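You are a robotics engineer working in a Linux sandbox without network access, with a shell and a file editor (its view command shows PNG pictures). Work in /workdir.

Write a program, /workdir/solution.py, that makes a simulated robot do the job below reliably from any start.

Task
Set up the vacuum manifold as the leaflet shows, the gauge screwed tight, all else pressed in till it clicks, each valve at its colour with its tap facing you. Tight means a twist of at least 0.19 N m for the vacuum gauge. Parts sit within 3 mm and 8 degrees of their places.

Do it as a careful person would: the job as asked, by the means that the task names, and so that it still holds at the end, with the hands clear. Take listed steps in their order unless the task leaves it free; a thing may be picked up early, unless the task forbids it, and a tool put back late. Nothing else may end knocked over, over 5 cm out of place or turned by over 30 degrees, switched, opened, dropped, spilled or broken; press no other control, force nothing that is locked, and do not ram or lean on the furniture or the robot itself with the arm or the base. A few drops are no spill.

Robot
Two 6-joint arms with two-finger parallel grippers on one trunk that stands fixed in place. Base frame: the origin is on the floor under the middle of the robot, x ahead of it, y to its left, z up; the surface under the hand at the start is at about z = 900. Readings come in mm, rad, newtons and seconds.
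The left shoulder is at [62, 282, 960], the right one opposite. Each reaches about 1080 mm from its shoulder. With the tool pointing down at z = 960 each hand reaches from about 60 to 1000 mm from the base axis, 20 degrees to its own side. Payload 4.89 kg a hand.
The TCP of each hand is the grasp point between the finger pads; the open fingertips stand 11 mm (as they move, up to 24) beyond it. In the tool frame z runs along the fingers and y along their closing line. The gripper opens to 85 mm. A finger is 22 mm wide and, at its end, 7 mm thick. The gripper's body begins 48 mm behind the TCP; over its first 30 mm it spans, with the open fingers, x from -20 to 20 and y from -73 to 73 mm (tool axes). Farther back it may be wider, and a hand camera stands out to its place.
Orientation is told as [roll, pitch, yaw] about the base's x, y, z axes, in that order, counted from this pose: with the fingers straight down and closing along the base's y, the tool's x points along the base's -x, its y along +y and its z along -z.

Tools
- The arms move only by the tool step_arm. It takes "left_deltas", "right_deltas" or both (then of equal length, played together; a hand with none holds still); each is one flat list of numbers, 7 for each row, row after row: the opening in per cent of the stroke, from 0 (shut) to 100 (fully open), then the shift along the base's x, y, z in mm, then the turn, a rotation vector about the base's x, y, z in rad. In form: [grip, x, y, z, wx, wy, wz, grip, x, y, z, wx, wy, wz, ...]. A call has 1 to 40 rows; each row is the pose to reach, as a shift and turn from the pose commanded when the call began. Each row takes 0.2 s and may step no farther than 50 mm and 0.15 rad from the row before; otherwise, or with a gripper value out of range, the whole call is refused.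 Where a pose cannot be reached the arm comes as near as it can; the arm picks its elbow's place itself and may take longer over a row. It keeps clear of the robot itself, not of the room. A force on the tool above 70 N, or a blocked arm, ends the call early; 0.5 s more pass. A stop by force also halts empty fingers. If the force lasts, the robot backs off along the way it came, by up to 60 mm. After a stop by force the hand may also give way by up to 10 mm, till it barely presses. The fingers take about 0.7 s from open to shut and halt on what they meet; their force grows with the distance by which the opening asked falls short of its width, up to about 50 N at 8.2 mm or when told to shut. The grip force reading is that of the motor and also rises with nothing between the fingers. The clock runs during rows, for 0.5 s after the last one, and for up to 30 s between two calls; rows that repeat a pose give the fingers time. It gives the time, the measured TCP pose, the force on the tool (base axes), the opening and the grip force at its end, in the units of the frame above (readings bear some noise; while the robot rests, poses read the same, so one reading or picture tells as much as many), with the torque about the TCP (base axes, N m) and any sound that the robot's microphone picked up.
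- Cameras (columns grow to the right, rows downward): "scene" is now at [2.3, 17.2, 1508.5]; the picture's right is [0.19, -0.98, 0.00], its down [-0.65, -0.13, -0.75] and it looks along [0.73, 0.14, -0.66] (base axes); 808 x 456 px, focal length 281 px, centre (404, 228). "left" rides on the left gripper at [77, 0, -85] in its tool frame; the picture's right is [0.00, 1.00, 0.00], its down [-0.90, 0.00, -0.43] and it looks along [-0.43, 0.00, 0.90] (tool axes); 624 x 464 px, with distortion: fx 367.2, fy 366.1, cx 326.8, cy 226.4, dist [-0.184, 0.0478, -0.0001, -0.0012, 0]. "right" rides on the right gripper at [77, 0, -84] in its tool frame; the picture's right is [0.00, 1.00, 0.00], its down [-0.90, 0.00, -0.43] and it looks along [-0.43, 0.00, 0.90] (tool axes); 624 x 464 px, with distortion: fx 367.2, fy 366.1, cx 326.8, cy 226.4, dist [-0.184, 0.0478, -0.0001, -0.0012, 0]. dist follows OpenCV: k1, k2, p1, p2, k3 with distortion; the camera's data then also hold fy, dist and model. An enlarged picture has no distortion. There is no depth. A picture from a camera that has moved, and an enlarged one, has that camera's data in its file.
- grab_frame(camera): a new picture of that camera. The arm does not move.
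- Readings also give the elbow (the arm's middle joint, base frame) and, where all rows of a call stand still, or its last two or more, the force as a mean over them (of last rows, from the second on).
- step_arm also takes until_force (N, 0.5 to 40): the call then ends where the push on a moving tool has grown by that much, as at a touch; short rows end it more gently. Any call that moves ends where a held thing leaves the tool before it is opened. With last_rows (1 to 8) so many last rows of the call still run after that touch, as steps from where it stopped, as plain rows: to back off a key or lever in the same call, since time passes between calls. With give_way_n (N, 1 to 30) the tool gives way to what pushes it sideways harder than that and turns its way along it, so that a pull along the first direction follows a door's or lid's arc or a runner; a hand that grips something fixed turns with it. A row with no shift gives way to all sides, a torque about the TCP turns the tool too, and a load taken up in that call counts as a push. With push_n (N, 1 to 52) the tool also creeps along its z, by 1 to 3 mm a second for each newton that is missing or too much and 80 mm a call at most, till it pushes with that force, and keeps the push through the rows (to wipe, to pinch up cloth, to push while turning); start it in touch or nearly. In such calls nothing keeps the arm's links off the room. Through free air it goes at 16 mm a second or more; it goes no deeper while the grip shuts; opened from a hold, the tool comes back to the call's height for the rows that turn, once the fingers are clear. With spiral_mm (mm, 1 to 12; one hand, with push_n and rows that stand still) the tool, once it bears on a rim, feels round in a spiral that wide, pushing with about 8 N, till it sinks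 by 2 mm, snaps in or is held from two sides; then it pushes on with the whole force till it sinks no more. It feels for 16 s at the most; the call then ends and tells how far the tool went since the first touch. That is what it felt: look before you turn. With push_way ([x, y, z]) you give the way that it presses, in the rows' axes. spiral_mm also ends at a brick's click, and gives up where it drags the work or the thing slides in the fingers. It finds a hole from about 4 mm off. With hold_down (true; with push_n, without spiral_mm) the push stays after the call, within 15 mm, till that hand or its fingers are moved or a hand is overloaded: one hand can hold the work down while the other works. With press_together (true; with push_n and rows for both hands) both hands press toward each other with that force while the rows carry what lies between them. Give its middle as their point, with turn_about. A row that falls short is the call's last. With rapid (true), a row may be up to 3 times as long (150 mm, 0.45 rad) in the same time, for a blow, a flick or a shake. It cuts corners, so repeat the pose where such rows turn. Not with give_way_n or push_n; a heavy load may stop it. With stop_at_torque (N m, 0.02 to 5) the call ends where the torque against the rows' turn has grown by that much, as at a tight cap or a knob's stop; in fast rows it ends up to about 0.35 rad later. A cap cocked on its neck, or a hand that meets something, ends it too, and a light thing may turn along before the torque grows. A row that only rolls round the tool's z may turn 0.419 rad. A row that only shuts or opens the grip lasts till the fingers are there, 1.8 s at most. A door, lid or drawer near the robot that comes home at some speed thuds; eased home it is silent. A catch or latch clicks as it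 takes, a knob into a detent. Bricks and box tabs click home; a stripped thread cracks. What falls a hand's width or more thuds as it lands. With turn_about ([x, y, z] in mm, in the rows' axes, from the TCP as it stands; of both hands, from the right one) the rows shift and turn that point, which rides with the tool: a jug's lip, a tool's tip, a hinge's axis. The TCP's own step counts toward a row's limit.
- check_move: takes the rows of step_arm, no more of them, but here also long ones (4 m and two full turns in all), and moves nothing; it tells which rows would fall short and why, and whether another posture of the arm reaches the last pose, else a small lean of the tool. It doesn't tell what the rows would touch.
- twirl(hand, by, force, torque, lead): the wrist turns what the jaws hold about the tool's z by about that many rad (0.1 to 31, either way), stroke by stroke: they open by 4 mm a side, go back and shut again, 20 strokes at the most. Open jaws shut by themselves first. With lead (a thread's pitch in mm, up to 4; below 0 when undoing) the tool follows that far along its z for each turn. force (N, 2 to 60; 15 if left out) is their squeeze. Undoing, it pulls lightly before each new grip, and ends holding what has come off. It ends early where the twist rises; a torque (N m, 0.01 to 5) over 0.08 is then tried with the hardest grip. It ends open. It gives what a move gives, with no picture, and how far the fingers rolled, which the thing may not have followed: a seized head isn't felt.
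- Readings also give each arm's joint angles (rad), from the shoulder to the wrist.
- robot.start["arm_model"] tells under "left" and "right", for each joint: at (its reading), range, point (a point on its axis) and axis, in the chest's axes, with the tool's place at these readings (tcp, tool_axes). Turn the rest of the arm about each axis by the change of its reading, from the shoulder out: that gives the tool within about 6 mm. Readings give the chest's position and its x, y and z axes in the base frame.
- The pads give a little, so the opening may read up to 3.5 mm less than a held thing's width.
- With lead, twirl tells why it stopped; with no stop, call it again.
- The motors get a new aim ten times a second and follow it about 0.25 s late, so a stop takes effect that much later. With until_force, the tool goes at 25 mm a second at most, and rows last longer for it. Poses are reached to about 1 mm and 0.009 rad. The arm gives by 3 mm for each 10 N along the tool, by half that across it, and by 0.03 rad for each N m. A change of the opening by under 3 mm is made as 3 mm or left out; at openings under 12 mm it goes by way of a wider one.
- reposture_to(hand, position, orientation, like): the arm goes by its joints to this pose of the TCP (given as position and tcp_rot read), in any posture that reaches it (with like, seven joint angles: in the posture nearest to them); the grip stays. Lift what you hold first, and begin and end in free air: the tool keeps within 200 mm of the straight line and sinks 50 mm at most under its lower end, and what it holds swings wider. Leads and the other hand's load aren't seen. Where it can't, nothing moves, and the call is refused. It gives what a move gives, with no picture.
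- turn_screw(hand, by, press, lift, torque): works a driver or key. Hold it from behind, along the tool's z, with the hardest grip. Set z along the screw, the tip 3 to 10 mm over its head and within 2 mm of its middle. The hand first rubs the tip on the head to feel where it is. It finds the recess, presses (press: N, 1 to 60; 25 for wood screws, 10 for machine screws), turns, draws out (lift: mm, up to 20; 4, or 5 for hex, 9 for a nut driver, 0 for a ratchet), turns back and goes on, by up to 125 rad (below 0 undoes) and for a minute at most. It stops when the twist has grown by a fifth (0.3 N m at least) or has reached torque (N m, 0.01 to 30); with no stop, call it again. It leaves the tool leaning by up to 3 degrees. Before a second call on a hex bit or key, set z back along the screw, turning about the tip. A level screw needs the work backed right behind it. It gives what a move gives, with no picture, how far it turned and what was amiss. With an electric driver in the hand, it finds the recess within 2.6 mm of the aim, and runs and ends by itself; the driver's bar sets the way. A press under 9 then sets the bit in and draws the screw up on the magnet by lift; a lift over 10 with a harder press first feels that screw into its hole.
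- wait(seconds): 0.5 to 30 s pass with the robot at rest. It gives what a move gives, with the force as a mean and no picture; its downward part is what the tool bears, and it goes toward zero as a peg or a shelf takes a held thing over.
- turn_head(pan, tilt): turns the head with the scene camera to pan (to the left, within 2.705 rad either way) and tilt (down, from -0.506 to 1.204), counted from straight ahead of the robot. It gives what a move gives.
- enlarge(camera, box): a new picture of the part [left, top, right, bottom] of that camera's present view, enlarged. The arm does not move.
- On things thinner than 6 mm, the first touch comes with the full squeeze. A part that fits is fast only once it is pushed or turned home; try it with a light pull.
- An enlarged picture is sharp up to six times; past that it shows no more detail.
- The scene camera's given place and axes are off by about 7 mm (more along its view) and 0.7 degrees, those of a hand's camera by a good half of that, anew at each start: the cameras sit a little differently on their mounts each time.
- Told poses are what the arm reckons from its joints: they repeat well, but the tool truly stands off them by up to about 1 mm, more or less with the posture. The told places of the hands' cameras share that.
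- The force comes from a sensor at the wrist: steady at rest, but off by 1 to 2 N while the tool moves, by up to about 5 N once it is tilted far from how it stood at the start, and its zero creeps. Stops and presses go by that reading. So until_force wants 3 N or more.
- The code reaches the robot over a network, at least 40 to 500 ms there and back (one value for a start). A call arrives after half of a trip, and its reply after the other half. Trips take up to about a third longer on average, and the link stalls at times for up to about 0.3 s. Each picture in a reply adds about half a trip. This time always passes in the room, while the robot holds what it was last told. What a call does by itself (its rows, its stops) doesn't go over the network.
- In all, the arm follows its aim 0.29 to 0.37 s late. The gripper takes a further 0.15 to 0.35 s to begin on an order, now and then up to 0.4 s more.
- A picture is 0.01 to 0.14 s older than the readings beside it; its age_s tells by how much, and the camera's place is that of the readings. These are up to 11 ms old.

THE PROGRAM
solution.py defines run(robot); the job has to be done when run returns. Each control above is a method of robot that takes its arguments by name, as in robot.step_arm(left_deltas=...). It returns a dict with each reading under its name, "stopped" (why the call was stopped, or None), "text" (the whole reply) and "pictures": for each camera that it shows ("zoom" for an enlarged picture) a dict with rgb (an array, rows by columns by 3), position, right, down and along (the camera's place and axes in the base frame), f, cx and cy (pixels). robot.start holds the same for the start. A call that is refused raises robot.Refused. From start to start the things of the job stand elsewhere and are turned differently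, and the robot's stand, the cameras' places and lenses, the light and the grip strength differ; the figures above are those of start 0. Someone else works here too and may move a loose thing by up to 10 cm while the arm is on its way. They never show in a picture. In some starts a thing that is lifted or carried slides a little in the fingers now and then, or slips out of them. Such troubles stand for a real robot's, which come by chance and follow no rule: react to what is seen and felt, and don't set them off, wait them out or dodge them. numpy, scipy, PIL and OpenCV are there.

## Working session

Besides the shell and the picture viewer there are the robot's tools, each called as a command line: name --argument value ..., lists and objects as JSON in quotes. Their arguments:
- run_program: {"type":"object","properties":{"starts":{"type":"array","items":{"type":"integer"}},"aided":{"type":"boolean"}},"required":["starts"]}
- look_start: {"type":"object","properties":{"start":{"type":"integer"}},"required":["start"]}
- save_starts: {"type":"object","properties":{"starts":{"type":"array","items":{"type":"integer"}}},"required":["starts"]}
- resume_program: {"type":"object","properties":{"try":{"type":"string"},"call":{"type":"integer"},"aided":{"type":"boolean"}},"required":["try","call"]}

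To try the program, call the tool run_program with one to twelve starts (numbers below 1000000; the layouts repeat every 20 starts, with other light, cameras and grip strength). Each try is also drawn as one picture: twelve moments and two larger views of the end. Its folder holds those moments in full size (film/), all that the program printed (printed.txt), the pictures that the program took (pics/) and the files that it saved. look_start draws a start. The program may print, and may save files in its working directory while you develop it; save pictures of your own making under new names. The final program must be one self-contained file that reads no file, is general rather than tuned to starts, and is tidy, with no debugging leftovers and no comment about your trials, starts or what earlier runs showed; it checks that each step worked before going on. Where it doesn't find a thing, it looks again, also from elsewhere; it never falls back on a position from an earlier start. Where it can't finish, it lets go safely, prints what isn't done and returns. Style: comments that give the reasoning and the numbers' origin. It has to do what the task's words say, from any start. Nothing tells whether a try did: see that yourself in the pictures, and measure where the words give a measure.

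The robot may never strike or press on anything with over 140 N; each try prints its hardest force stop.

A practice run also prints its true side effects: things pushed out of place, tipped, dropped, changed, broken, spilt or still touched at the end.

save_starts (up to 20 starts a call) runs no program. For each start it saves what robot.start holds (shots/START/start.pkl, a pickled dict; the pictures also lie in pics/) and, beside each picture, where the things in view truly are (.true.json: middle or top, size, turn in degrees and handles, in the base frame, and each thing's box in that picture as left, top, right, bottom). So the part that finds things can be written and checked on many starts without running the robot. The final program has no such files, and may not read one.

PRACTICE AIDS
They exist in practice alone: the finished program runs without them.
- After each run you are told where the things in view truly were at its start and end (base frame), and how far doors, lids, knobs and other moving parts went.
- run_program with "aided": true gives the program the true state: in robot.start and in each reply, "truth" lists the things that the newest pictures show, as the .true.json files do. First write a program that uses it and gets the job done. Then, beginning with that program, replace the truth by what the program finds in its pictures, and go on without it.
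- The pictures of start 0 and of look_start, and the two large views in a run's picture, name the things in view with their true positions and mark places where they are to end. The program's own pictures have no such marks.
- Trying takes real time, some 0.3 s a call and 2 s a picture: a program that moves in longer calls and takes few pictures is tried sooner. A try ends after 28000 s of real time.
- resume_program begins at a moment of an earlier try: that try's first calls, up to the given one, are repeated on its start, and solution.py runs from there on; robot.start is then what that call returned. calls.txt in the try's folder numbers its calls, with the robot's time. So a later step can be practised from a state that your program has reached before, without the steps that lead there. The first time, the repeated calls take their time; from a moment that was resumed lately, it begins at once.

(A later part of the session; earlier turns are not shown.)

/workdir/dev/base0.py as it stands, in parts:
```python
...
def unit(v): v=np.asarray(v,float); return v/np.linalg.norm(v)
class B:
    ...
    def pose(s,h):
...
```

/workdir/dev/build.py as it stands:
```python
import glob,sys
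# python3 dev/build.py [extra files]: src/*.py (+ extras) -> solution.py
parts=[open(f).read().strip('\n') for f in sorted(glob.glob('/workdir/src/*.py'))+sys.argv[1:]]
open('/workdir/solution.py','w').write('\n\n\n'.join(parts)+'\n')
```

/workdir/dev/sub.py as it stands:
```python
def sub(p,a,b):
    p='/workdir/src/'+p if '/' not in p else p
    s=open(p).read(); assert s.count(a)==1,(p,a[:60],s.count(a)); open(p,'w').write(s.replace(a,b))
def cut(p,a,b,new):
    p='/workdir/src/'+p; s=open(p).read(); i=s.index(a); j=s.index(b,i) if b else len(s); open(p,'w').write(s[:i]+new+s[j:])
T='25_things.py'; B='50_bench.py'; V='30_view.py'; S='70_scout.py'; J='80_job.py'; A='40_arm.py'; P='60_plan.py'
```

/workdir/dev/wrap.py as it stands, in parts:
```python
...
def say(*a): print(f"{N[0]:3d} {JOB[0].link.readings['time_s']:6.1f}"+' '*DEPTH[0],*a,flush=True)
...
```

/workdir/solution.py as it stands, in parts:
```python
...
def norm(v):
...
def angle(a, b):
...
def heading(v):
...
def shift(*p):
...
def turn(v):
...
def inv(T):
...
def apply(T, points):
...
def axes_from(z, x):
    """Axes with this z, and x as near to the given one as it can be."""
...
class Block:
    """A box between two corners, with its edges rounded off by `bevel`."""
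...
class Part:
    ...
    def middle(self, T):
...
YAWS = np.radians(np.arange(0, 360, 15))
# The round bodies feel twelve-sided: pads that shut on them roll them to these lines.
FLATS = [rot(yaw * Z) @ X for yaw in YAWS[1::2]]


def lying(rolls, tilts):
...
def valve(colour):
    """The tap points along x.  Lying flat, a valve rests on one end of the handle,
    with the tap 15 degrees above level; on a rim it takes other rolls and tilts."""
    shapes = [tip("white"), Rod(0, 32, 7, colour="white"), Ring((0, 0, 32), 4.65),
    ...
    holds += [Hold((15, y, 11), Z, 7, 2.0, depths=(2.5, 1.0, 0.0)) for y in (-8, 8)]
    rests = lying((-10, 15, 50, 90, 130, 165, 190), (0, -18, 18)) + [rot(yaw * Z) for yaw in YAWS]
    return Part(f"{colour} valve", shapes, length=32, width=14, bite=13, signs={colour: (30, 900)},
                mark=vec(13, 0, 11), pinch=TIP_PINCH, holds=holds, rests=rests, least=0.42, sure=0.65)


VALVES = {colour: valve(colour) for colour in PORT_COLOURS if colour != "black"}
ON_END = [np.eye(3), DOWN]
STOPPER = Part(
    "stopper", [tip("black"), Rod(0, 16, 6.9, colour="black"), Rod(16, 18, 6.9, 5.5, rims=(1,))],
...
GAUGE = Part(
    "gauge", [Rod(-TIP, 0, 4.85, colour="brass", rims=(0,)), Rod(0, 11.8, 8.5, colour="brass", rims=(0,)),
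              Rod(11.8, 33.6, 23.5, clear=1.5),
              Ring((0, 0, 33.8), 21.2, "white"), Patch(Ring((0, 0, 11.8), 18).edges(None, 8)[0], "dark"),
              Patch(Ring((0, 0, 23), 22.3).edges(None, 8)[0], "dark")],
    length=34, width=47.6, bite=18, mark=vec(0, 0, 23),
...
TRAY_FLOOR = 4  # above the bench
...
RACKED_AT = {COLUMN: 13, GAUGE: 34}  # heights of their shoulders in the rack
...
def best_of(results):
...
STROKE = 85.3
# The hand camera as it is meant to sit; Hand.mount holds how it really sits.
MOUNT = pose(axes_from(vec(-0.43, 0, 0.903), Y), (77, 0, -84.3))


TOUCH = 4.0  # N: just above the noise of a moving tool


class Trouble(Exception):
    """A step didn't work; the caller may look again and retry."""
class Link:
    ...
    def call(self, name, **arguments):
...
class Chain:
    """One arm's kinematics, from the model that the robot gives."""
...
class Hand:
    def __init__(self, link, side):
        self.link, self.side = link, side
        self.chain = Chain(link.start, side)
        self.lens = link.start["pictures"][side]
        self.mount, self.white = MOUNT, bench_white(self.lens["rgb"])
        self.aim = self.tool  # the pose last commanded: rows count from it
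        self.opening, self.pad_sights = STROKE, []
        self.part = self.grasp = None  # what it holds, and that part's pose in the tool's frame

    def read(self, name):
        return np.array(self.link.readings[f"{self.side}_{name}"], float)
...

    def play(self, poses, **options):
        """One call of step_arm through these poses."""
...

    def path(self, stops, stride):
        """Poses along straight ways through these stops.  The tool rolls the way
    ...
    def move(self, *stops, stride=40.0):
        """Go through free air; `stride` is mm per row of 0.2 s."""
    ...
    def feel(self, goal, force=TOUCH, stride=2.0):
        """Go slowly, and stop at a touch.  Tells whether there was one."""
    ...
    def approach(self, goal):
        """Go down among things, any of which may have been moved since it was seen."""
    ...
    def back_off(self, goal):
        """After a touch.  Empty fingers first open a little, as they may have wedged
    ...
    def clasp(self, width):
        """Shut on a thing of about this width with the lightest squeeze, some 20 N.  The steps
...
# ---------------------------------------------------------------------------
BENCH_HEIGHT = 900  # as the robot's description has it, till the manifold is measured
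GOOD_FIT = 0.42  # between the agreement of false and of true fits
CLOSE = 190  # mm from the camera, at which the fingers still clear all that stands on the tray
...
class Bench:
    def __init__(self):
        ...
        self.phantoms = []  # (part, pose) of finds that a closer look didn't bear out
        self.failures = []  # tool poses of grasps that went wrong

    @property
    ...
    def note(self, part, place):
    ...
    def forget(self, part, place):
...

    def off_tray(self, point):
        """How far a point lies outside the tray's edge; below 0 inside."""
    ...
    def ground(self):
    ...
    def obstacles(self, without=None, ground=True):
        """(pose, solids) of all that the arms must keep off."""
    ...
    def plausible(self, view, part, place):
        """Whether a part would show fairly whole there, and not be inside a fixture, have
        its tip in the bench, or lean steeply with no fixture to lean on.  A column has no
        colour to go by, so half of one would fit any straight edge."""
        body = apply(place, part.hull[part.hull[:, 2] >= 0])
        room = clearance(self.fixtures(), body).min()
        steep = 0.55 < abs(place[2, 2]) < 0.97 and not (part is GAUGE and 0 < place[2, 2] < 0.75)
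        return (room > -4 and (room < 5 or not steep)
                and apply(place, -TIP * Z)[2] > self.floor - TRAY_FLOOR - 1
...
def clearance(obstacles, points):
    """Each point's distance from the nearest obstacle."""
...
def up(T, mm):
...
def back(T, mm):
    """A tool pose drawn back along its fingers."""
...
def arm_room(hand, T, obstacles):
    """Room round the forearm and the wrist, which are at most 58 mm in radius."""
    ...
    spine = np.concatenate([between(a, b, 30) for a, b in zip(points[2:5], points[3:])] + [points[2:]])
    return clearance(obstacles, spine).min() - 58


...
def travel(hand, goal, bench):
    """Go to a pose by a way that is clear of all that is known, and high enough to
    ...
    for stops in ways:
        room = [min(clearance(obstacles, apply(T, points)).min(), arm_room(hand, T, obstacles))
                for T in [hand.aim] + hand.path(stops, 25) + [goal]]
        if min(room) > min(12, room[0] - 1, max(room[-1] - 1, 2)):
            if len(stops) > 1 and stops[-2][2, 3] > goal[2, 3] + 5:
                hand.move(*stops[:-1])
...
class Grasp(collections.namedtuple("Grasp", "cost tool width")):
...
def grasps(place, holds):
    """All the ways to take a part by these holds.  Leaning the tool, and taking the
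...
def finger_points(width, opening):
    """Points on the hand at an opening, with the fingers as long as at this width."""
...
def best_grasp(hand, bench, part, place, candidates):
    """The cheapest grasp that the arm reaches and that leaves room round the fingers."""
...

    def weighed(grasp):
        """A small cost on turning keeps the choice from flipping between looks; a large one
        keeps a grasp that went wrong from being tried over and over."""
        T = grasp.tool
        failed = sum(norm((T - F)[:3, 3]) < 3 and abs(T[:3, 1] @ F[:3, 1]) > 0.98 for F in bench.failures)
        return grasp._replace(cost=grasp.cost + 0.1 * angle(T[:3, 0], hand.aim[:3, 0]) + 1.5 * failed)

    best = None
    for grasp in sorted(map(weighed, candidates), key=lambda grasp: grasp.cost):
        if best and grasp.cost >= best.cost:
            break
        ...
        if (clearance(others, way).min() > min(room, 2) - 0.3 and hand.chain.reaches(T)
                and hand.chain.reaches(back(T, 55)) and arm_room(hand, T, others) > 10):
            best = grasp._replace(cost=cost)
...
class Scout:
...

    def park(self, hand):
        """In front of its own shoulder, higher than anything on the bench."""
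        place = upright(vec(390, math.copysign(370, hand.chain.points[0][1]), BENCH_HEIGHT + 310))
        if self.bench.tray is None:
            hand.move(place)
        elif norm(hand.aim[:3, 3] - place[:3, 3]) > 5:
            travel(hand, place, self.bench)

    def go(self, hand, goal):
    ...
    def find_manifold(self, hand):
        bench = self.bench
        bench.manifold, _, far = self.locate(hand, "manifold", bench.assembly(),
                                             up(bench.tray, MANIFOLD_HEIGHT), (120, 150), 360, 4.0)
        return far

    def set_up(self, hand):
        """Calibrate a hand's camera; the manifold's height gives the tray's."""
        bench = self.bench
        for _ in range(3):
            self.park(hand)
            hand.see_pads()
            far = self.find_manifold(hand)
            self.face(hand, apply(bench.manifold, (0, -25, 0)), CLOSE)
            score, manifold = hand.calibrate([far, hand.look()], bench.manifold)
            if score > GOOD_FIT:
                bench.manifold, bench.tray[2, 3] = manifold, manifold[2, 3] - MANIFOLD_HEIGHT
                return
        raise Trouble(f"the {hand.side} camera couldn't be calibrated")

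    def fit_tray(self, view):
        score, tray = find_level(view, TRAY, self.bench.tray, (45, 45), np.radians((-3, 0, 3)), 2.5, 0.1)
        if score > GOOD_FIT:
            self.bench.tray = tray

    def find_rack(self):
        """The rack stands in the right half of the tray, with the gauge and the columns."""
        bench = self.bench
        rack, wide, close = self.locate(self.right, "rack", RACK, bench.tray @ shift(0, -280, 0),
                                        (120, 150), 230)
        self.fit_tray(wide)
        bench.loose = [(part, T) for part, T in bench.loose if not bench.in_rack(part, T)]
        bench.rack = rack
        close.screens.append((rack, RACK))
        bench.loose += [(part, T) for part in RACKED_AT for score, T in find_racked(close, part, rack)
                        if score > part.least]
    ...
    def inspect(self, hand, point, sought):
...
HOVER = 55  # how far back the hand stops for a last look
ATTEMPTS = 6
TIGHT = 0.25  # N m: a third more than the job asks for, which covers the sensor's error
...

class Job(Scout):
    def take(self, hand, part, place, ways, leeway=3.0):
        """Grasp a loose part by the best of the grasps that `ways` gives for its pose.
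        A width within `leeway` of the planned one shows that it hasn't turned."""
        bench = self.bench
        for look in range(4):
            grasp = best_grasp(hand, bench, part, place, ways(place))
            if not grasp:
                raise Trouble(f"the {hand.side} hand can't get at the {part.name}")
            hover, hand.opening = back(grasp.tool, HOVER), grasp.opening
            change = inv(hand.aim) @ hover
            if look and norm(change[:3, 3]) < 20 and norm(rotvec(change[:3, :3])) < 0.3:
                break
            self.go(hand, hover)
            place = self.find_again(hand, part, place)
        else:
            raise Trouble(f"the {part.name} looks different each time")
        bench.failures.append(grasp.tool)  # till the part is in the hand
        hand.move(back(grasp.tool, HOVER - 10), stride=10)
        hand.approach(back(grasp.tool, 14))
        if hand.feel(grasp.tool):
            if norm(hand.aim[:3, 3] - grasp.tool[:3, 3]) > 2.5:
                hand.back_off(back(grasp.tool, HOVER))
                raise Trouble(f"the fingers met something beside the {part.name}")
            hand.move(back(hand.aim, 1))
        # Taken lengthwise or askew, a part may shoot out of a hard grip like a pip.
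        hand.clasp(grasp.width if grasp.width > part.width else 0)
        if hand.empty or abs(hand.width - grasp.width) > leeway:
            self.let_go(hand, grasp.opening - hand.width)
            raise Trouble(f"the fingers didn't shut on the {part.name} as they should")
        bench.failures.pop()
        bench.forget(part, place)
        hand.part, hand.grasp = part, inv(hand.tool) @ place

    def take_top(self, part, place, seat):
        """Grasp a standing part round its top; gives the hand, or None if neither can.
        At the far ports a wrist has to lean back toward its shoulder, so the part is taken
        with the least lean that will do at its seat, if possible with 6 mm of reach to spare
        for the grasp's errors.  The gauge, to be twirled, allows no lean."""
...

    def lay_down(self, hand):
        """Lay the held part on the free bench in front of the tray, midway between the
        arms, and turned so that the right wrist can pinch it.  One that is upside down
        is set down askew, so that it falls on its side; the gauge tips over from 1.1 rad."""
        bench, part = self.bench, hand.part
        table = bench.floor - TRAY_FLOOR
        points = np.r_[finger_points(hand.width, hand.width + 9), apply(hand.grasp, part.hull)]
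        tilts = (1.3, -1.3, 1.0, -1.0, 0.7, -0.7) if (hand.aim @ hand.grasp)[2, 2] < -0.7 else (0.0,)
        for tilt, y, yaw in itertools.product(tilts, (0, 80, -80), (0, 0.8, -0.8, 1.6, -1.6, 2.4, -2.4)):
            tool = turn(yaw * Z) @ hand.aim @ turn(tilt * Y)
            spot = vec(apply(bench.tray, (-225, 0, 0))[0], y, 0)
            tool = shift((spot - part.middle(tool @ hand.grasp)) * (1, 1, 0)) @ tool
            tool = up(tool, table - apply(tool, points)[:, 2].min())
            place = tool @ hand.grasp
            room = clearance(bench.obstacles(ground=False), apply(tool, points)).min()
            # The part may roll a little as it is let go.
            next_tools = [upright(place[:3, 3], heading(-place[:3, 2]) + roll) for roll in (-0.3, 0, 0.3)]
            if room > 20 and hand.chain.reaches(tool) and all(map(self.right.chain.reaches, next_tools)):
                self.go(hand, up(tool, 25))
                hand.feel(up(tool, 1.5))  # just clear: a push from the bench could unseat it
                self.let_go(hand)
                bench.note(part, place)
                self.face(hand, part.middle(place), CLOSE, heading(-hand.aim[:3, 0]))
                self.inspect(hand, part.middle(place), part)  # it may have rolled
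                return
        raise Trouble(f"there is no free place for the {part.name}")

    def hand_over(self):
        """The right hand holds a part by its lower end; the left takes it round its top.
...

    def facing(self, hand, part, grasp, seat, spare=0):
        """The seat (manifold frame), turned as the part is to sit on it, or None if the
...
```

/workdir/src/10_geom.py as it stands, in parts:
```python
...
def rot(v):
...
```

run_program --starts '[69,70,62,68]' --aided true

```text
start 69: the program ran to its end; ended at 985 s after 478 calls; force stops 0; side effects: none; picture: runs/033_start69/film.png
truly, at the start (base frame, mm): vacuum gauge middle [707.0, -298.0, 950.0], turned -90.0 degrees; luer stopper middle [765.0, 44.0, 911.0], turned 148.0 degrees; luer stopper middle [591.0, 287.0, 911.0], turned -165.0 degrees; red luer valve middle [782.0, 320.0, 912.0], turned 155.0 degrees; yellow luer valve middle [644.0, 446.0, 912.0], turned 155.0 degrees; green luer valve middle [798.0, 382.0, 912.0], turned 78.0 degrees; blue luer valve middle [684.0, 259.0, 912.0], turned 173.0 degrees; binding column middle [672.0, -190.0, 942.0], turned -90.0 degrees; binding column middle [672.0, -240.0, 942.0], turned -90.0 degrees; binding column middle [742.0, -190.0, 942.0], turned -90.0 degrees; binding column middle [742.0, -240.0, 942.0], turned -90.0 degrees; vacuum manifold middle [657.0, 58.0, 934.0], turned -90.0 degrees; valve holder middle [707.0, 360.0, 912.0], turned -90.0 degrees; column holder middle [707.0, -240.0, 921.0], turned -90.0 degrees; manifold tray middle [707.0, 60.0, 906.0], turned -90.0 degrees
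truly, at the end (base frame, mm): vacuum gauge middle [661.0, -54.0, 977.0], turned -90.0 degrees; luer stopper middle [661.0, 115.0, 969.0], turned -103.0 degrees; luer stopper middle [661.0, -5.0, 969.0], turned -87.0 degrees; red luer valve middle [656.0, 195.0, 975.0], turned -88.0 degrees; yellow luer valve middle [656.0, 155.0, 975.0], turned -89.0 degrees; green luer valve middle [656.0, 75.0, 975.0], turned -87.0 degrees; blue luer valve middle [656.0, 35.0, 976.0], turned -91.0 degrees; binding column middle [660.0, 195.0, 1022.0], turned -90.0 degrees; binding column middle [661.0, 35.0, 1022.0], turned -90.0 degrees; binding column middle [661.0, 75.0, 1022.0], turned -90.0 degrees; binding column middle [660.0, 155.0, 1022.0], turned -120.0 degrees; valve holder middle [707.0, 360.0, 912.0], turned -90.0 degrees; column holder middle [707.0, -240.0, 921.0], turned -90.0 degrees
truly, parts that move: rear unit fourth drawer slides from 0 (shut) to 300 (open) mm: 0 at the start, 0 to 0 on the way, 0 at the end

cpu 70

start 70: the program ran to its end; ended at 965 s after 471 calls; force stops 0; side effects: none; picture: runs/033_start70/film.png
truly, at the start (base frame, mm): vacuum gauge middle [757.0, -298.0, 950.0], turned -90.0 degrees; luer stopper middle [628.0, 366.0, 911.0], turned -59.0 degrees; luer stopper middle [717.0, 264.0, 911.0], turned -126.0 degrees; red luer valve middle [871.0, 376.0, 912.0], turned 14.0 degrees; yellow luer valve middle [750.0, 466.0, 916.0], turned -139.0 degrees; green luer valve middle [849.0, 463.0, 914.0], turned -136.0 degrees; blue luer valve middle [686.0, 389.0, 917.0], turned 175.0 degrees; binding column middle [722.0, -190.0, 942.0], turned -90.0 degrees; binding column middle [722.0, -240.0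, 942.0], turned -90.0 degrees; binding column middle [792.0, -190.0, 942.0], turned -90.0 degrees; binding column middle [792.0, -240.0, 942.0], turned -90.0 degrees; vacuum manifold middle [707.0, 58.0, 934.0], turned -90.0 degrees
truly, at the end (base frame, mm): vacuum gauge middle [710.0, -54.0, 977.0], turned -90.0 degrees; luer stopper middle [711.0, 115.0, 969.0], turned -104.0 degrees; luer stopper middle [710.0, -5.0, 969.0], turned -81.0 degrees; red luer valve middle [707.0, 195.0, 975.0], turned -89.0 degrees; yellow luer valve middle [706.0, 155.0, 976.0], turned -88.0 degrees; green luer valve middle [706.0, 75.0, 975.0], turned -88.0 degrees; blue luer valve middle [706.0, 35.0, 975.0], turned -90.0 degrees; binding column middle [711.0, 195.0, 1022.0], turned -74.0 degrees; binding column middle [710.0, 35.0, 1022.0], turned -105.0 degrees; binding column middle [710.0, 75.0, 1022.0], turned -91.0 degrees; binding column middle [711.0, 155.0, 1022.0], turned -28.0 degrees
truly, parts that move: rear unit fourth drawer slides from 0 (shut) to 300 (open) mm: 0 at the start, 0 to 0 on the way, 0 at the end; film box flap turns from 0 (shut) to 120 (open) degrees: 16 at the start, 16 to 16 on the way, 16 at the end

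cpu 78

start 62: the program ran to its end; ended at 1021 s after 476 calls; force stops 0; side effects: none; picture: runs/033_start62/film.png
truly, at the start (base frame, mm): vacuum gauge middle [807.0, -248.0, 950.0], turned -90.0 degrees; luer stopper middle [897.0, 372.0, 911.0], turned 74.0 degrees; luer stopper middle [835.0, 73.0, 911.0], turned -40.0 degrees; red luer valve middle [819.0, 316.0, 912.0], turned -135.0 degrees; yellow luer valve middle [679.0, 452.0, 912.0], turned -21.0 degrees; green luer valve middle [814.0, 505.0, 912.0], turned -112.0 degrees; blue luer valve middle [728.0, 367.0, 912.0], turned 83.0 degrees; binding column middle [772.0, -140.0, 942.0], turned -90.0 degrees; binding column middle [772.0, -190.0, 942.0], turned -90.0 degrees; binding column middle [842.0, -140.0, 942.0], turned -90.0 degrees; binding column middle [842.0, -190.0, 942.0], turned -90.0 degrees; column holder middle [807.0, -190.0, 921.0], turned -90.0 degrees; vacuum manifold middle [757.0, 108.0, 934.0], turned -90.0 degrees
truly, at the end (base frame, mm): vacuum gauge middle [761.0, -4.0, 977.0], turned -90.0 degrees; luer stopper middle [761.0, 45.0, 969.0], turned -104.0 degrees; luer stopper middle [761.0, 165.0, 969.0], turned -176.0 degrees; red luer valve middle [757.0, 245.0, 975.0], turned -90.0 degrees; yellow luer valve middle [757.0, 205.0, 975.0], turned -88.0 degrees; green luer valve middle [757.0, 125.0, 975.0], turned -89.0 degrees; blue luer valve middle [757.0, 85.0, 976.0], turned -90.0 degrees; binding column middle [761.0, 245.0, 1022.0], turned -43.0 degrees; binding column middle [761.0, 85.0, 1022.0], turned -91.0 degrees; binding column middle [761.0, 125.0, 1022.0], turned -91.0 degrees; binding column middle [761.0, 205.0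, 1022.0], turned -46.0 degrees
truly, parts that move: rear unit fourth drawer slides from 0 (shut) to 300 (open) mm: 0 at the start, 0 to 0 on the way, 0 at the end; film box flap turns from 0 (shut) to 120 (open) degrees: 16 at the start, 16 to 16 on the way, 16 at the end

cpu 59

start 68: the program ran to its end; ended at 1060 s after 485 calls; force stops 1, the hardest at 70 N; side effects: none; picture: runs/033_start68/film.png
truly, at the start (base frame, mm): vacuum gauge middle [807.0, -248.0, 950.0], turned -90.0 degrees; luer stopper middle [857.0, 87.0, 911.0], turned -112.0 degrees; luer stopper middle [786.0, 504.0, 911.0], turned 64.0 degrees; red luer valve middle [835.0, 305.0, 912.0], turned -52.0 degrees; yellow luer valve middle [695.0, 453.0, 912.0], turned -91.0 degrees; green luer valve middle [880.0, 438.0, 912.0], turned 177.0 degrees; blue luer valve middle [729.0, 300.0, 912.0], turned 33.0 degrees; binding column middle [772.0, -140.0, 942.0], turned -90.0 degrees; binding column middle [772.0, -190.0, 942.0], turned -90.0 degrees; binding column middle [842.0, -140.0, 942.0], turned -90.0 degrees; binding column middle [842.0, -190.0, 942.0], turned -90.0 degrees
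truly, at the end (base frame, mm): vacuum gauge middle [761.0, -4.0, 977.0], turned -90.0 degrees; luer stopper middle [761.0, 45.0, 969.0], turned -76.0 degrees; luer stopper middle [761.0, 165.0, 969.0], turned 96.0 degrees; red luer valve middle [757.0, 245.0, 975.0], turned -90.0 degrees; yellow luer valve middle [757.0, 205.0, 975.0], turned -89.0 degrees; green luer valve middle [757.0, 125.0, 975.0], turned -90.0 degrees; blue luer valve middle [757.0, 85.0, 975.0], turned -90.0 degrees; binding column middle [762.0, 245.0, 1022.0], turned -91.0 degrees; binding column middle [761.0, 85.0, 1022.0], turned -90.0 degrees; binding column middle [761.0, 125.0, 1022.0], turned -90.0 degrees; binding column middle [761.0, 205.0, 1022.0], turned -46.0 degrees
truly, parts that move: rear unit fourth drawer slides from 0 (shut) to 300 (open) mm: 0 at the start, 0 to 0 on the way, 0 at the end; film box flap turns from 0 (shut) to 120 (open) degrees: 16 at the start, 16 to 16 on the way, 16 at the end

cpu 49
```

```bash
cd /workdir; cat > dev/x13.py <<'EOF'
# what does check_move say?  (moves nothing)
def main(robot):
    j=Job(robot); L=j.left
    j.park(j.left); j.park(j.right)
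    def ask(goal,*via):
        poses=L.path([*via,goal],40); rows=[]
        for T in poses[:22]: rows+=[100.,*(T[:3,3]-L.aim[:3,3]),*rotvec(T[:3,:3]@L.aim[:3,:3].T)]
        t=time.time(); r=robot.check_move(left_deltas=[float(v) for v in rows])
        say('ASK',len(poses),L.chain.reaches(goal),round(time.time()-t,2),{k:v for k,v in r.items() if k not in('pictures','truth')})
    ask(upright(vec(496,0,1000)))
    ask(upright(vec(496,-170,1000)))
    for a in (0.4,0.8): ask(pose(rot(a*X)@DOWN,vec(496,-190,980)))
    ask(pose(rot(0.8*unit(vec(1,-1,0)))@DOWN,vec(470,-190,980)))
    ask(upright(vec(420,-330,1100)))
    ask(upright(vec(1200,300,1000)))
    say(L.read('joint angles'),L.chain.solve(L.aim),L.chain.used,L.chain.range,L.chain.points,j.right.chain.forward(j.right.chain.solve(j.right.aim))[1])
EOF
python3 dev/build.py dev/wrap.py dev/x13.py; awk '{printf "%s:%s:%s ", $1,$2,substr($4,1,3)}' runs/032_start62/calls.txt | tr ' ' '\n' | sed -n '165,260p' | tr '\n' ' '
```

```text
165:385.8:ste 166:387.8:ste 167:389.9:ste 168:390.0:enl 169:394.4:ste 170:398.4:ste 171:400.2:ste 172:400.4:enl 173:402.1:ste 174:404.5:ste 175:406.9:ste 176:408.7:ste 177:411.1:ste 178:416.4:ste 179:418.6:ste 180:418.7:enl 181:422.8:ste 182:425.0:ste 183:428.6:ste 184:430.2:ste 185:431.8:ste 186:433.8:ste 187:437.9:ste 188:440.3:ste 189:441.9:ste 190:442.1:enl 191:442.3:enl 192:444.0:ste 193:446.9:ste 194:448.1:ste 195:449.2:ste 196:450.4:ste 197:451.6:ste 198:452.8:ste 199:454.7:ste 200:456.3:ste 201:458.3:ste 202:458.4:enl 203:458.7:enl 204:462.5:ste 205:462.6:enl 206:462.8:enl 207:463.8:enl 208:464.3:enl 209:466.0:enl 210:466.4:enl 211:468.3:enl 212:474.3:ste 213:474.4:enl 214:474.6:enl 215:475.1:enl 216:475.8:enl 217:478.4:enl 218:479.1:enl 219:481.7:enl 220:484.4:enl 221:491.5:ste 222:493.3:ste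 223:493.4:enl 224:495.6:ste 225:498.0:ste 226:500.5:ste 227:501.9:ste 228:504.1:ste 229:506.7:ste 230:506.9:enl 231:507.8:enl 232:510.1:ste 233:510.3:enl 234:510.6:enl 235:514.5:ste 236:517.8:ste 237:517.9:enl 238:518.3:enl 239:522.5:ste 240:525.5:ste 241:525.6:enl 242:526.2:enl 243:526.6:enl 244:529.7:enl 245:530.4:enl 246:531.1:enl 247:531.8:enl 248:534.7:enl 249:543.7:ste 250:545.5:ste 251:545.6:enl 252:548.8:ste 253:551.2:ste 254:553.4:ste 255:555.0:ste 256:557.4:ste 257:560.0:ste 258:560.2:enl 259:561.1:enl 260:563.5:ste 
```

run_program --starts '[9]' --aided true

```text
start 9: the program ran to its end; ended at 6 s after 9 calls; force stops 0; side effects: none; picture: runs/034_start9/film.png
truly, at the start (base frame, mm): vacuum gauge middle [707.0, -298.0, 950.0], turned -90.0 degrees; luer stopper middle [765.0, 44.0, 911.0], turned 148.0 degrees; luer stopper middle [591.0, 287.0, 911.0], turned -165.0 degrees; red luer valve middle [782.0, 320.0, 912.0], turned 155.0 degrees; yellow luer valve middle [644.0, 446.0, 912.0], turned 155.0 degrees; green luer valve middle [798.0, 382.0, 912.0], turned 78.0 degrees; blue luer valve middle [684.0, 259.0, 912.0], turned 173.0 degrees; binding column middle [672.0, -190.0, 942.0], turned -90.0 degrees; binding column middle [672.0, -240.0, 942.0], turned -90.0 degrees; binding column middle [742.0, -190.0, 942.0], turned -90.0 degrees; binding column middle [742.0, -240.0, 942.0], turned -90.0 degrees; vacuum manifold middle [657.0, 58.0, 934.0], turned -90.0 degrees; column holder middle [707.0, -240.0, 921.0], turned -90.0 degrees; valve holder middle [707.0, 360.0, 912.0], turned -90.0 degrees; manifold tray middle [707.0, 60.0, 906.0], turned -90.0 degrees
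truly, at the end (base frame, mm): vacuum gauge middle [707.0, -298.0, 950.0], turned -90.0 degrees; luer stopper middle [765.0, 44.0, 911.0], turned 148.0 degrees; luer stopper middle [591.0, 287.0, 911.0], turned -165.0 degrees; red luer valve middle [782.0, 320.0, 912.0], turned 155.0 degrees; yellow luer valve middle [644.0, 446.0, 912.0], turned 155.0 degrees; green luer valve middle [798.0, 382.0, 912.0], turned 78.0 degrees; blue luer valve middle [684.0, 259.0, 912.0], turned 173.0 degrees; binding column middle [672.0, -190.0, 942.0], turned -90.0 degrees; binding column middle [672.0, -240.0, 942.0], turned -90.0 degrees; binding column middle [742.0, -190.0, 942.0], turned -90.0 degrees; binding column middle [742.0, -240.0, 942.0], turned -90.0 degrees; valve holder middle [707.0, 360.0, 912.0], turned -90.0 degrees; column holder middle [707.0, -240.0, 921.0], turned -90.0 degrees

cpu 1
```

View /workdir/runs/032_start62/film.png

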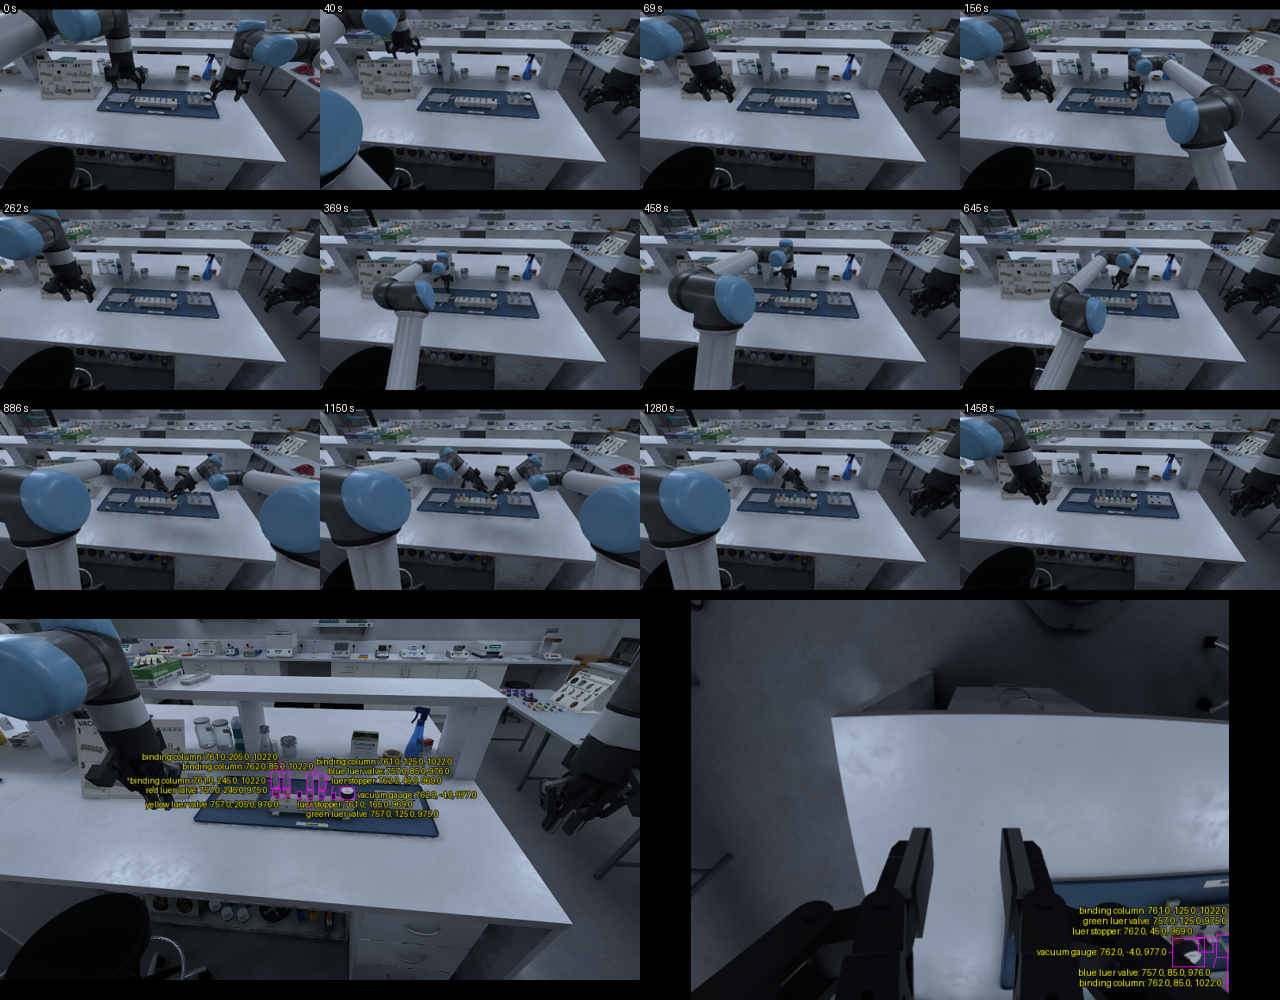

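```bash
cd /workdir && cut -c1-900 runs/034_start9/log.txt
```

```text
  2    4.7 ASK 11 True 0.2 {'stopped': None, 'text': 'every row is in reach', 'every row is in reach': ''}
  2    4.7 ASK 15 True 0.2 {'stopped': None, 'text': 'every row is in reach', 'every row is in reach': ''}
  2    4.7 ASK 16 True 0.4 {'stopped': None, 'text': 'every row is in reach', 'every row is in reach': ''}
  2    4.7 ASK 16 False 0.25 {'stopped': None, 'text': 'left hand would fall short: row 16 (row 16: joint 3 at its end (1 is at the shoulder); short by 30.0 mm and 0.035 rad; no clear posture reaches the last pose from here; it does with the tool turned by [-0.524, 0.0, 0.0] rad about the base axes)', 'left hand would fall short': 'row 16 (row 16: joint 3 at its end (1 is at the shoulder); short by 30.0 mm and 0.035 rad; no clear posture reaches the last pose from here; it does with the tool turned by [-0.524, 0.0, 0.0] rad about the base axes)'}
  2    4.7 ASK 16 True 0.18 {'stopped': None, 'text': 'every row is in reach', 'every row is in reach': ''}
  2    4.7 ASK 18 False 0.25 {'stopped': None, 'text': 'left hand would fall short: row 17, 18 (row 17: the arm would meet the other arm; short by 28.0 mm and 0.0 rad; no clear posture reaches the last pose from here; it does with the tool turned by [-0.524, 0.0, 0.0] rad about the base axes)', 'left hand would fall short': 'row 17, 18 (row 17: the arm would meet the other arm; short by 28.0 mm and 0.0 rad; no clear posture reaches the last pose from here; it does with the tool turned by [-0.524, 0.0, 0.0] rad about the base axes)'}
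  2    4.7 ASK 21 False 0.25 {'stopped': None, 'text': 'left hand would fall short: row 14, 15, 16, 17, 18, 19, 20, 21 (row 14: joint 3 at its end (1 is at the shoulder); short by 31.0 mm and 0.0 rad; no clear posture reaches the last pose from here)', 'left hand would fall short': 'row 14, 15, 16, 17, 18, 19, 20, 21 (row 14: joint 3 at its end (1 is at the shoulder); short by 31.0 mm and 0.0 rad; no clear posture reaches the last pose from here)'}
  2    4.7 [-0.26 -0.42  0.    1.72  1.3   1.57 -0.26] [-0.26 -0.42  1.72  1.3   1.57 -0.26] [0, 1, 3, 4, 5, 6] [[-2.97  2.97]
 [-1.66  1.95]
 [ 0.03  2.86]
 [-1.15  4.76]
 [-2.97  2.97]
 [-3.05  3.05]] [[  60.2  420.   960. ]
 [  43.8  283.   960. ]
 [  38.6  415.5 1384.5]
 [ 426.8  369.  1412.5]
 [ 411.7  242.9 1412.5]
 [ 511.   231.  1312.5]] [[  60.2  -420.    960.  ]
 [  96.18 -286.74  960.  ]
 [-104.58 -368.31 1348.33]
 [ 260.44 -466.68 1452.02]
 [ 293.46 -344.1  1452.02]
 [ 390.02 -370.07 1352.03]]
```

```bash
cd /workdir && cp -r src /tmp/src_v1 && cat > /tmp/e6.py <<'EOF'
exec(open('/workdir/dev/sub.py').read())
# rests
sub(T,'''    with the tap 15 degrees above level; on a rim it takes other rolls and tilts."""''','''    with the tap 15 degrees above level; on a rim it takes other rolls and tilts.  Tap down,
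    it rests on the handle alone, or on the handle and one of its own ends."""''')
sub(T,'''    rests = lying((-10, 15, 50, 90, 130, 165, 190), (0, -18, 18)) + [rot(yaw * Z) for yaw in YAWS]
''','''    rests = (lying((-10, 15, 50, 90, 130, 165, 190), (0, -18, 18)) + lying((270,), (0, -32, 43))
             + [rot(yaw * Z) @ R for yaw in YAWS for R in ON_END])
''')
sub(T,'''ON_END = [np.eye(3), DOWN]
''','')
sub(T,'''FLATS = [rot(yaw * Z) @ X for yaw in YAWS[1::2]]
''','''FLATS = [rot(yaw * Z) @ X for yaw in YAWS[1::2]]
ON_END = [np.eye(3), DOWN]
''')
sub(B,'''        its tip in the bench, or lean steeply with no fixture to lean on.  A column has no
        colour to go by, so half of one would fit any straight edge."""''','''        its tip in the bench, or lean steeply with nothing to lean on.  A column has no
        colour to go by, so half of one would fit any straight edge."""''')
sub(B,'''        steep = 0.55 < abs(place[2, 2]) < 0.97 and not (part is GAUGE and 0 < place[2, 2] < 0.75)
''','''        propped = part is GAUGE or part in VALVES.values() and place[2, 0] < -0.6  # on its case or tap
        steep = 0.55 < abs(place[2, 2]) < 0.97 and not (propped and -0.65 < place[2, 2] < 0.75)
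''')
# failures
sub(B,'''        self.failures = []  # tool poses of grasps that went wrong
''','''        self.failures = []  # (hand, tool pose) of grasps that went wrong
''')
sub(B,'''    def off_tray(self''','''    @contextlib.contextmanager
    def trying(self, hand, grasp):
        try:
            yield
        except Trouble:
            self.failures.append((hand, grasp.tool))
            raise

    def off_tray(self''')
cut(P,'    def weighed(grasp)','    best = None','''    def weighed(grasp):
        """A small cost on turning keeps the choice from flipping between looks.  Where a grasp
        went wrong, its like costs much more, and any other by the same hand a little more."""
        T, cost = grasp.tool, grasp.cost + 0.1 * angle(grasp.tool[:3, 0], hand.aim[:3, 0])
        for culprit, failed in bench.failures:
            if culprit is hand and norm((T - failed)[:3, 3]) < 40:
                cost += 2.0 if abs(T[:3, 1] @ failed[:3, 1]) > 0.98 else 0.5
        return grasp._replace(cost=cost)

''')
sub(P,'arm_room(hand, T, others) > 10','arm_room(hand, T, others + ground) > 10')
# other arm
sub(A,'''        self.chain = Chain(link.start, side)
''','''        self.chain = Chain(link.start, side)
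        # It waits in front of its own shoulder, higher than anything on the bench.  The box
        # holds the other arm as that waits: hand, wrist and forearm.
        outside = 1 if side == "left" else -1
        self.parking = upright(vec(390, 370 * outside, BENCH_HEIGHT + 310))
        self.other_arm = (shift(390, -370 * outside, BENCH_HEIGHT + 310),
                          [Block((-550, 80 * outside, -25), (45, -160 * outside, 320))])
''')
sub(B,'''BENCH_HEIGHT = 900  # as the robot's description has it, till the manifold is measured
''','')
sub(A,'''MOUNT = pose(axes_from(vec(-0.43, 0, 0.903), Y), (77, 0, -84.3))


TOUCH = 4.0  # N: just above the noise of a moving tool
''','''MOUNT = pose(axes_from(vec(-0.43, 0, 0.903), Y), (77, 0, -84.3))
TOUCH = 4.0  # N: just above the noise of a moving tool
BENCH_HEIGHT = 900  # as the robot's description has it, till the manifold is measured
''')
sub(P,'''    return clearance(obstacles, spine).min() - 58
''','''    return clearance(obstacles + [hand.other_arm], spine).min() - 58
''')
cut(S,'    def park(self','    def go(','''    def park(self, hand):
        if self.bench.tray is None:
            hand.move(hand.parking)
        elif norm(hand.aim[:3, 3] - hand.parking[:3, 3]) > 5:
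            travel(hand, hand.parking, self.bench)

''')
# check_move
cut(A,'    def play(self','    def path(','''    def rows(self, poses):
        """These poses as step_arm takes them.  A turn carries on past half a circle."""
        grip, rows, last = np.clip(100 * self.opening / STROKE, 0, 100), [], np.zeros(3)
        for T in poses:
            v = rotvec(T[:3, :3] @ self.aim[:3, :3].T)
            last = min(v, v - 2 * math.pi * unit(v), key=lambda option: norm(option - last))
            rows += [grip, *(T[:3, 3] - self.aim[:3, 3]), *last]
        return {f"{self.side}_deltas": [float(value) for value in rows]}

    def play(self, poses, **options):
        """One call of step_arm through these poses."""
        reply = self.link.call("step_arm", **self.rows(poses), **options)
        self.aim = self.tool if reply["stopped"] else poses[-1]
        return reply

    def can_follow(self, poses):
        """Ask the robot, which knows its own body better than the model does; 40 rows at most."""
        poses = poses[::-math.ceil(len(poses) / 40)][::-1]
        return "fall short" not in self.link.call("check_move", **self.rows(poses))["text"]

''')
sub(P,'''        room = [min(clearance(obstacles, apply(T, points)).min(), arm_room(hand, T, obstacles))
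                for T in [hand.aim] + hand.path(stops, 25) + [goal]]
        if min(room) > min(12, room[0] - 1, max(room[-1] - 1, 2)):
''','''        poses = hand.path(stops, 25) + [goal]
        room = [min(clearance(obstacles, apply(T, points)).min(), arm_room(hand, T, obstacles))
                for T in [hand.aim] + poses]
        if min(room) > min(12, room[0] - 1, max(room[-1] - 1, 2)) and hand.can_follow(poses):
''')
cut(J,'    def take(self','    def take_top(','''    def take(self, hand, part, place, ways, leeway=3.0):
        """Grasp a loose part by the best of the grasps that `ways` gives for its pose, once a
        look from right over it has borne that choice out."""
        bench = self.bench
        for look in range(4):
            grasp = best_grasp(hand, bench, part, place, ways(place))
            if not grasp:
                raise Trouble(f"the {hand.side} hand can't get at the {part.name}")
            hover, hand.opening = back(grasp.tool, HOVER), grasp.opening
            change = inv(hand.aim) @ hover
            with bench.trying(hand, grasp):
                if look and norm(change[:3, 3]) < 20 and norm(rotvec(change[:3, :3])) < 0.3:
                    self.close_in(hand, part, grasp, leeway)
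                    bench.forget(part, place)
                    hand.part, hand.grasp = part, inv(hand.tool) @ place
                    return
                self.go(hand, hover)
            place = self.find_again(hand, part, place)
        raise Trouble(f"the {part.name} looks different each time")

    def close_in(self, hand, part, grasp, leeway):
        """Feel the last way to a grasp, and shut.  A width within `leeway` of the planned one
        shows that the part hasn't turned."""
        hand.move(back(grasp.tool, HOVER - 10), stride=10)
        hand.approach(back(grasp.tool, 14))
        if hand.feel(grasp.tool):
            if norm(hand.aim[:3, 3] - grasp.tool[:3, 3]) > 2.5:
                hand.back_off(back(grasp.tool, HOVER))
                raise Trouble(f"the fingers met something beside the {part.name}")
            hand.move(back(hand.aim, 1))
        # Taken lengthwise or askew, a part may shoot out of a hard grip like a pip.
        hand.clasp(grasp.width if grasp.width > part.width else 0)
        if hand.empty or abs(hand.width - grasp.width) > leeway:
            self.let_go(hand, grasp.opening - hand.width)
            raise Trouble(f"the fingers didn't shut on the {part.name} as they should")

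''')
cut(J,'    def lay_down(self','    def hand_over(','''    def lay_down(self, hand):
        """Lay the held part on the free bench in front of the tray, midway between the
        arms, on its side and turned so that the right wrist can pinch it."""
        bench, part = self.bench, hand.part
        table, things = bench.floor - TRAY_FLOOR, bench.obstacles(ground=False)
        points = np.r_[finger_points(hand.width, hand.width + 9), apply(hand.grasp, part.hull)]
        for attitude, y, yaw in itertools.product(attitudes(hand), (0, 80, -80),
                                                  (0, 0.8, -0.8, 1.6, -1.6, 2.4, -2.4)):
            tool = turn(yaw * Z) @ attitude
            spot = vec(apply(bench.tray, (-225, 0, 0))[0], y, 0)
            tool = shift((spot - part.middle(tool @ hand.grasp)) * (1, 1, 0)) @ tool
            tool = up(tool, table - apply(tool, points)[:, 2].min())
            place = tool @ hand.grasp
            # The part may roll a little as it is let go.
            next_tools = [upright(place[:3, 3], heading(-place[:3, 2]) + roll) for roll in (-0.3, 0, 0.3)]
            if (hand.chain.reaches(tool) and all(map(self.right.chain.reaches, next_tools))
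                    and clearance(things, apply(tool, points)).min() > 20
                    and arm_room(hand, tool, things + bench.ground()) > 15):
                self.go(hand, up(tool, 25))
                hand.feel(up(tool, 1.5))  # just clear: a push from the bench could unseat it
                self.let_go(hand)
                bench.note(part, place)
                self.face(hand, part.middle(place), CLOSE, heading(-hand.aim[:3, 0]))
                self.inspect(hand, part.middle(place), part)
                return
        raise Trouble(f"there is no free place for the {part.name}")

''')
sub(J,'''class Job(Scout):
''','''def attitudes(hand):
    """Poses of the tool, best first, from which the held part falls on its side as it is let
    go: its axis near level, and a valve rolled past the 35 degrees at which it would sit down
    on its tap."""
    def cost(tilt):
        tap, _, top = (hand.aim @ turn(tilt) @ hand.grasp)[2, :3]
        on_tap = hand.part in VALVES.values() and tap < -0.72 * math.sqrt(max(1 - top * top, 0.1))
        return norm(tilt) + 6 * max(abs(top) - 0.4, 0) + 2 * on_tap

    tilts = [vec(x, y, 0) for x in (0, 0.85, -0.85) for y in (0, 0.5, -0.5, 0.9, -0.9, 1.2, -1.2)]
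    return [hand.aim @ turn(tilt) for tilt in sorted(tilts, key=cost)]


class Job(Scout):
''')
cut(J,'''        bench = self.bench
        places = self.seek(part)''','''    def facing(''','''        bench = self.bench
        for moves in range(3):
            places = self.seek(part)[::-1 if moves else 1]  # after a move, that one first
            # The gauge and the columns are also taken by their tops where they stand askew.
            for place in places:
                stands = place[2, 2] > (0.5 if part in RACKED_AT else 0.8)
                hand = stands and self.take_top(part, place, seat)
                if hand:
                    return self.lift(hand)
            for place in places:
                pinch = best_grasp(self.right, bench, part, place, pinches(part, place))
                if pinch and pinch.cost < (2.5 if moves else 1.1):
                    self.take(self.right, part, place, lambda T: pinches(part, T))
                    self.lift(self.right)
                    self.hand_over()
                    return self.left
            self.shift_one(part, places)
        raise Trouble(f"the {part.name} doesn't come to lie so that it can be pinched")

    def shift_one(self, part, places):
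        """Move the part that is easiest to get at to the free bench.  The left hand has the
        edge, as most loose parts lie on its side."""
        options = []
        for (hand, handicap), place in itertools.product(((self.left, 0), (self.right, 0.4)), places):
            grasp = best_grasp(hand, self.bench, part, place, grasps(place, part.holds))
            if grasp:
                options.append((-grasp.cost - handicap, hand, place))
        if not options:
            raise Trouble(f"neither hand can get at the {part.name}")
        _, hand, place = best_of(options)
        self.take(hand, part, place, lambda T: grasps(T, part.holds), leeway=np.inf)
        self.lay_down(self.lift(hand))

''')
sub(J,'ATTEMPTS = 6','ATTEMPTS = 9')
EOF
python3 /tmp/e6.py; python3 dev/build.py; python3 dev/lint.py; sed -n '/    def fetch/,/    def shift_one/p' solution.py
```

```text
unused def run
unused arg edges eye
unused arg edges eye
unused arg edges eye
unused arg edges gap
max line 110 lines 2094 triple blank 0
    def fetch(self, part, seat):
        """Get a part into a hand, held round its top, and give that hand.  A lying part is
        pinched and handed over; if it is hemmed in, it is first moved to the free bench."""
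        bench = self.bench
        for moves in range(3):
            places = self.seek(part)[::-1 if moves else 1]  # after a move, that one first
            # The gauge and the columns are also taken by their tops where they stand askew.
            for place in places:
                stands = place[2, 2] > (0.5 if part in RACKED_AT else 0.8)
                hand = stands and self.take_top(part, place, seat)
                if hand:
                    return self.lift(hand)
            for place in places:
                pinch = best_grasp(self.right, bench, part, place, pinches(part, place))
                if pinch and pinch.cost < (2.5 if moves else 1.1):
                    self.take(self.right, part, place, lambda T: pinches(part, T))
                    self.lift(self.right)
                    self.hand_over()
                    return self.left
            self.shift_one(part, places)
        raise Trouble(f"the {part.name} doesn't come to lie so that it can be pinched")

    def shift_one(self, part, places):
```

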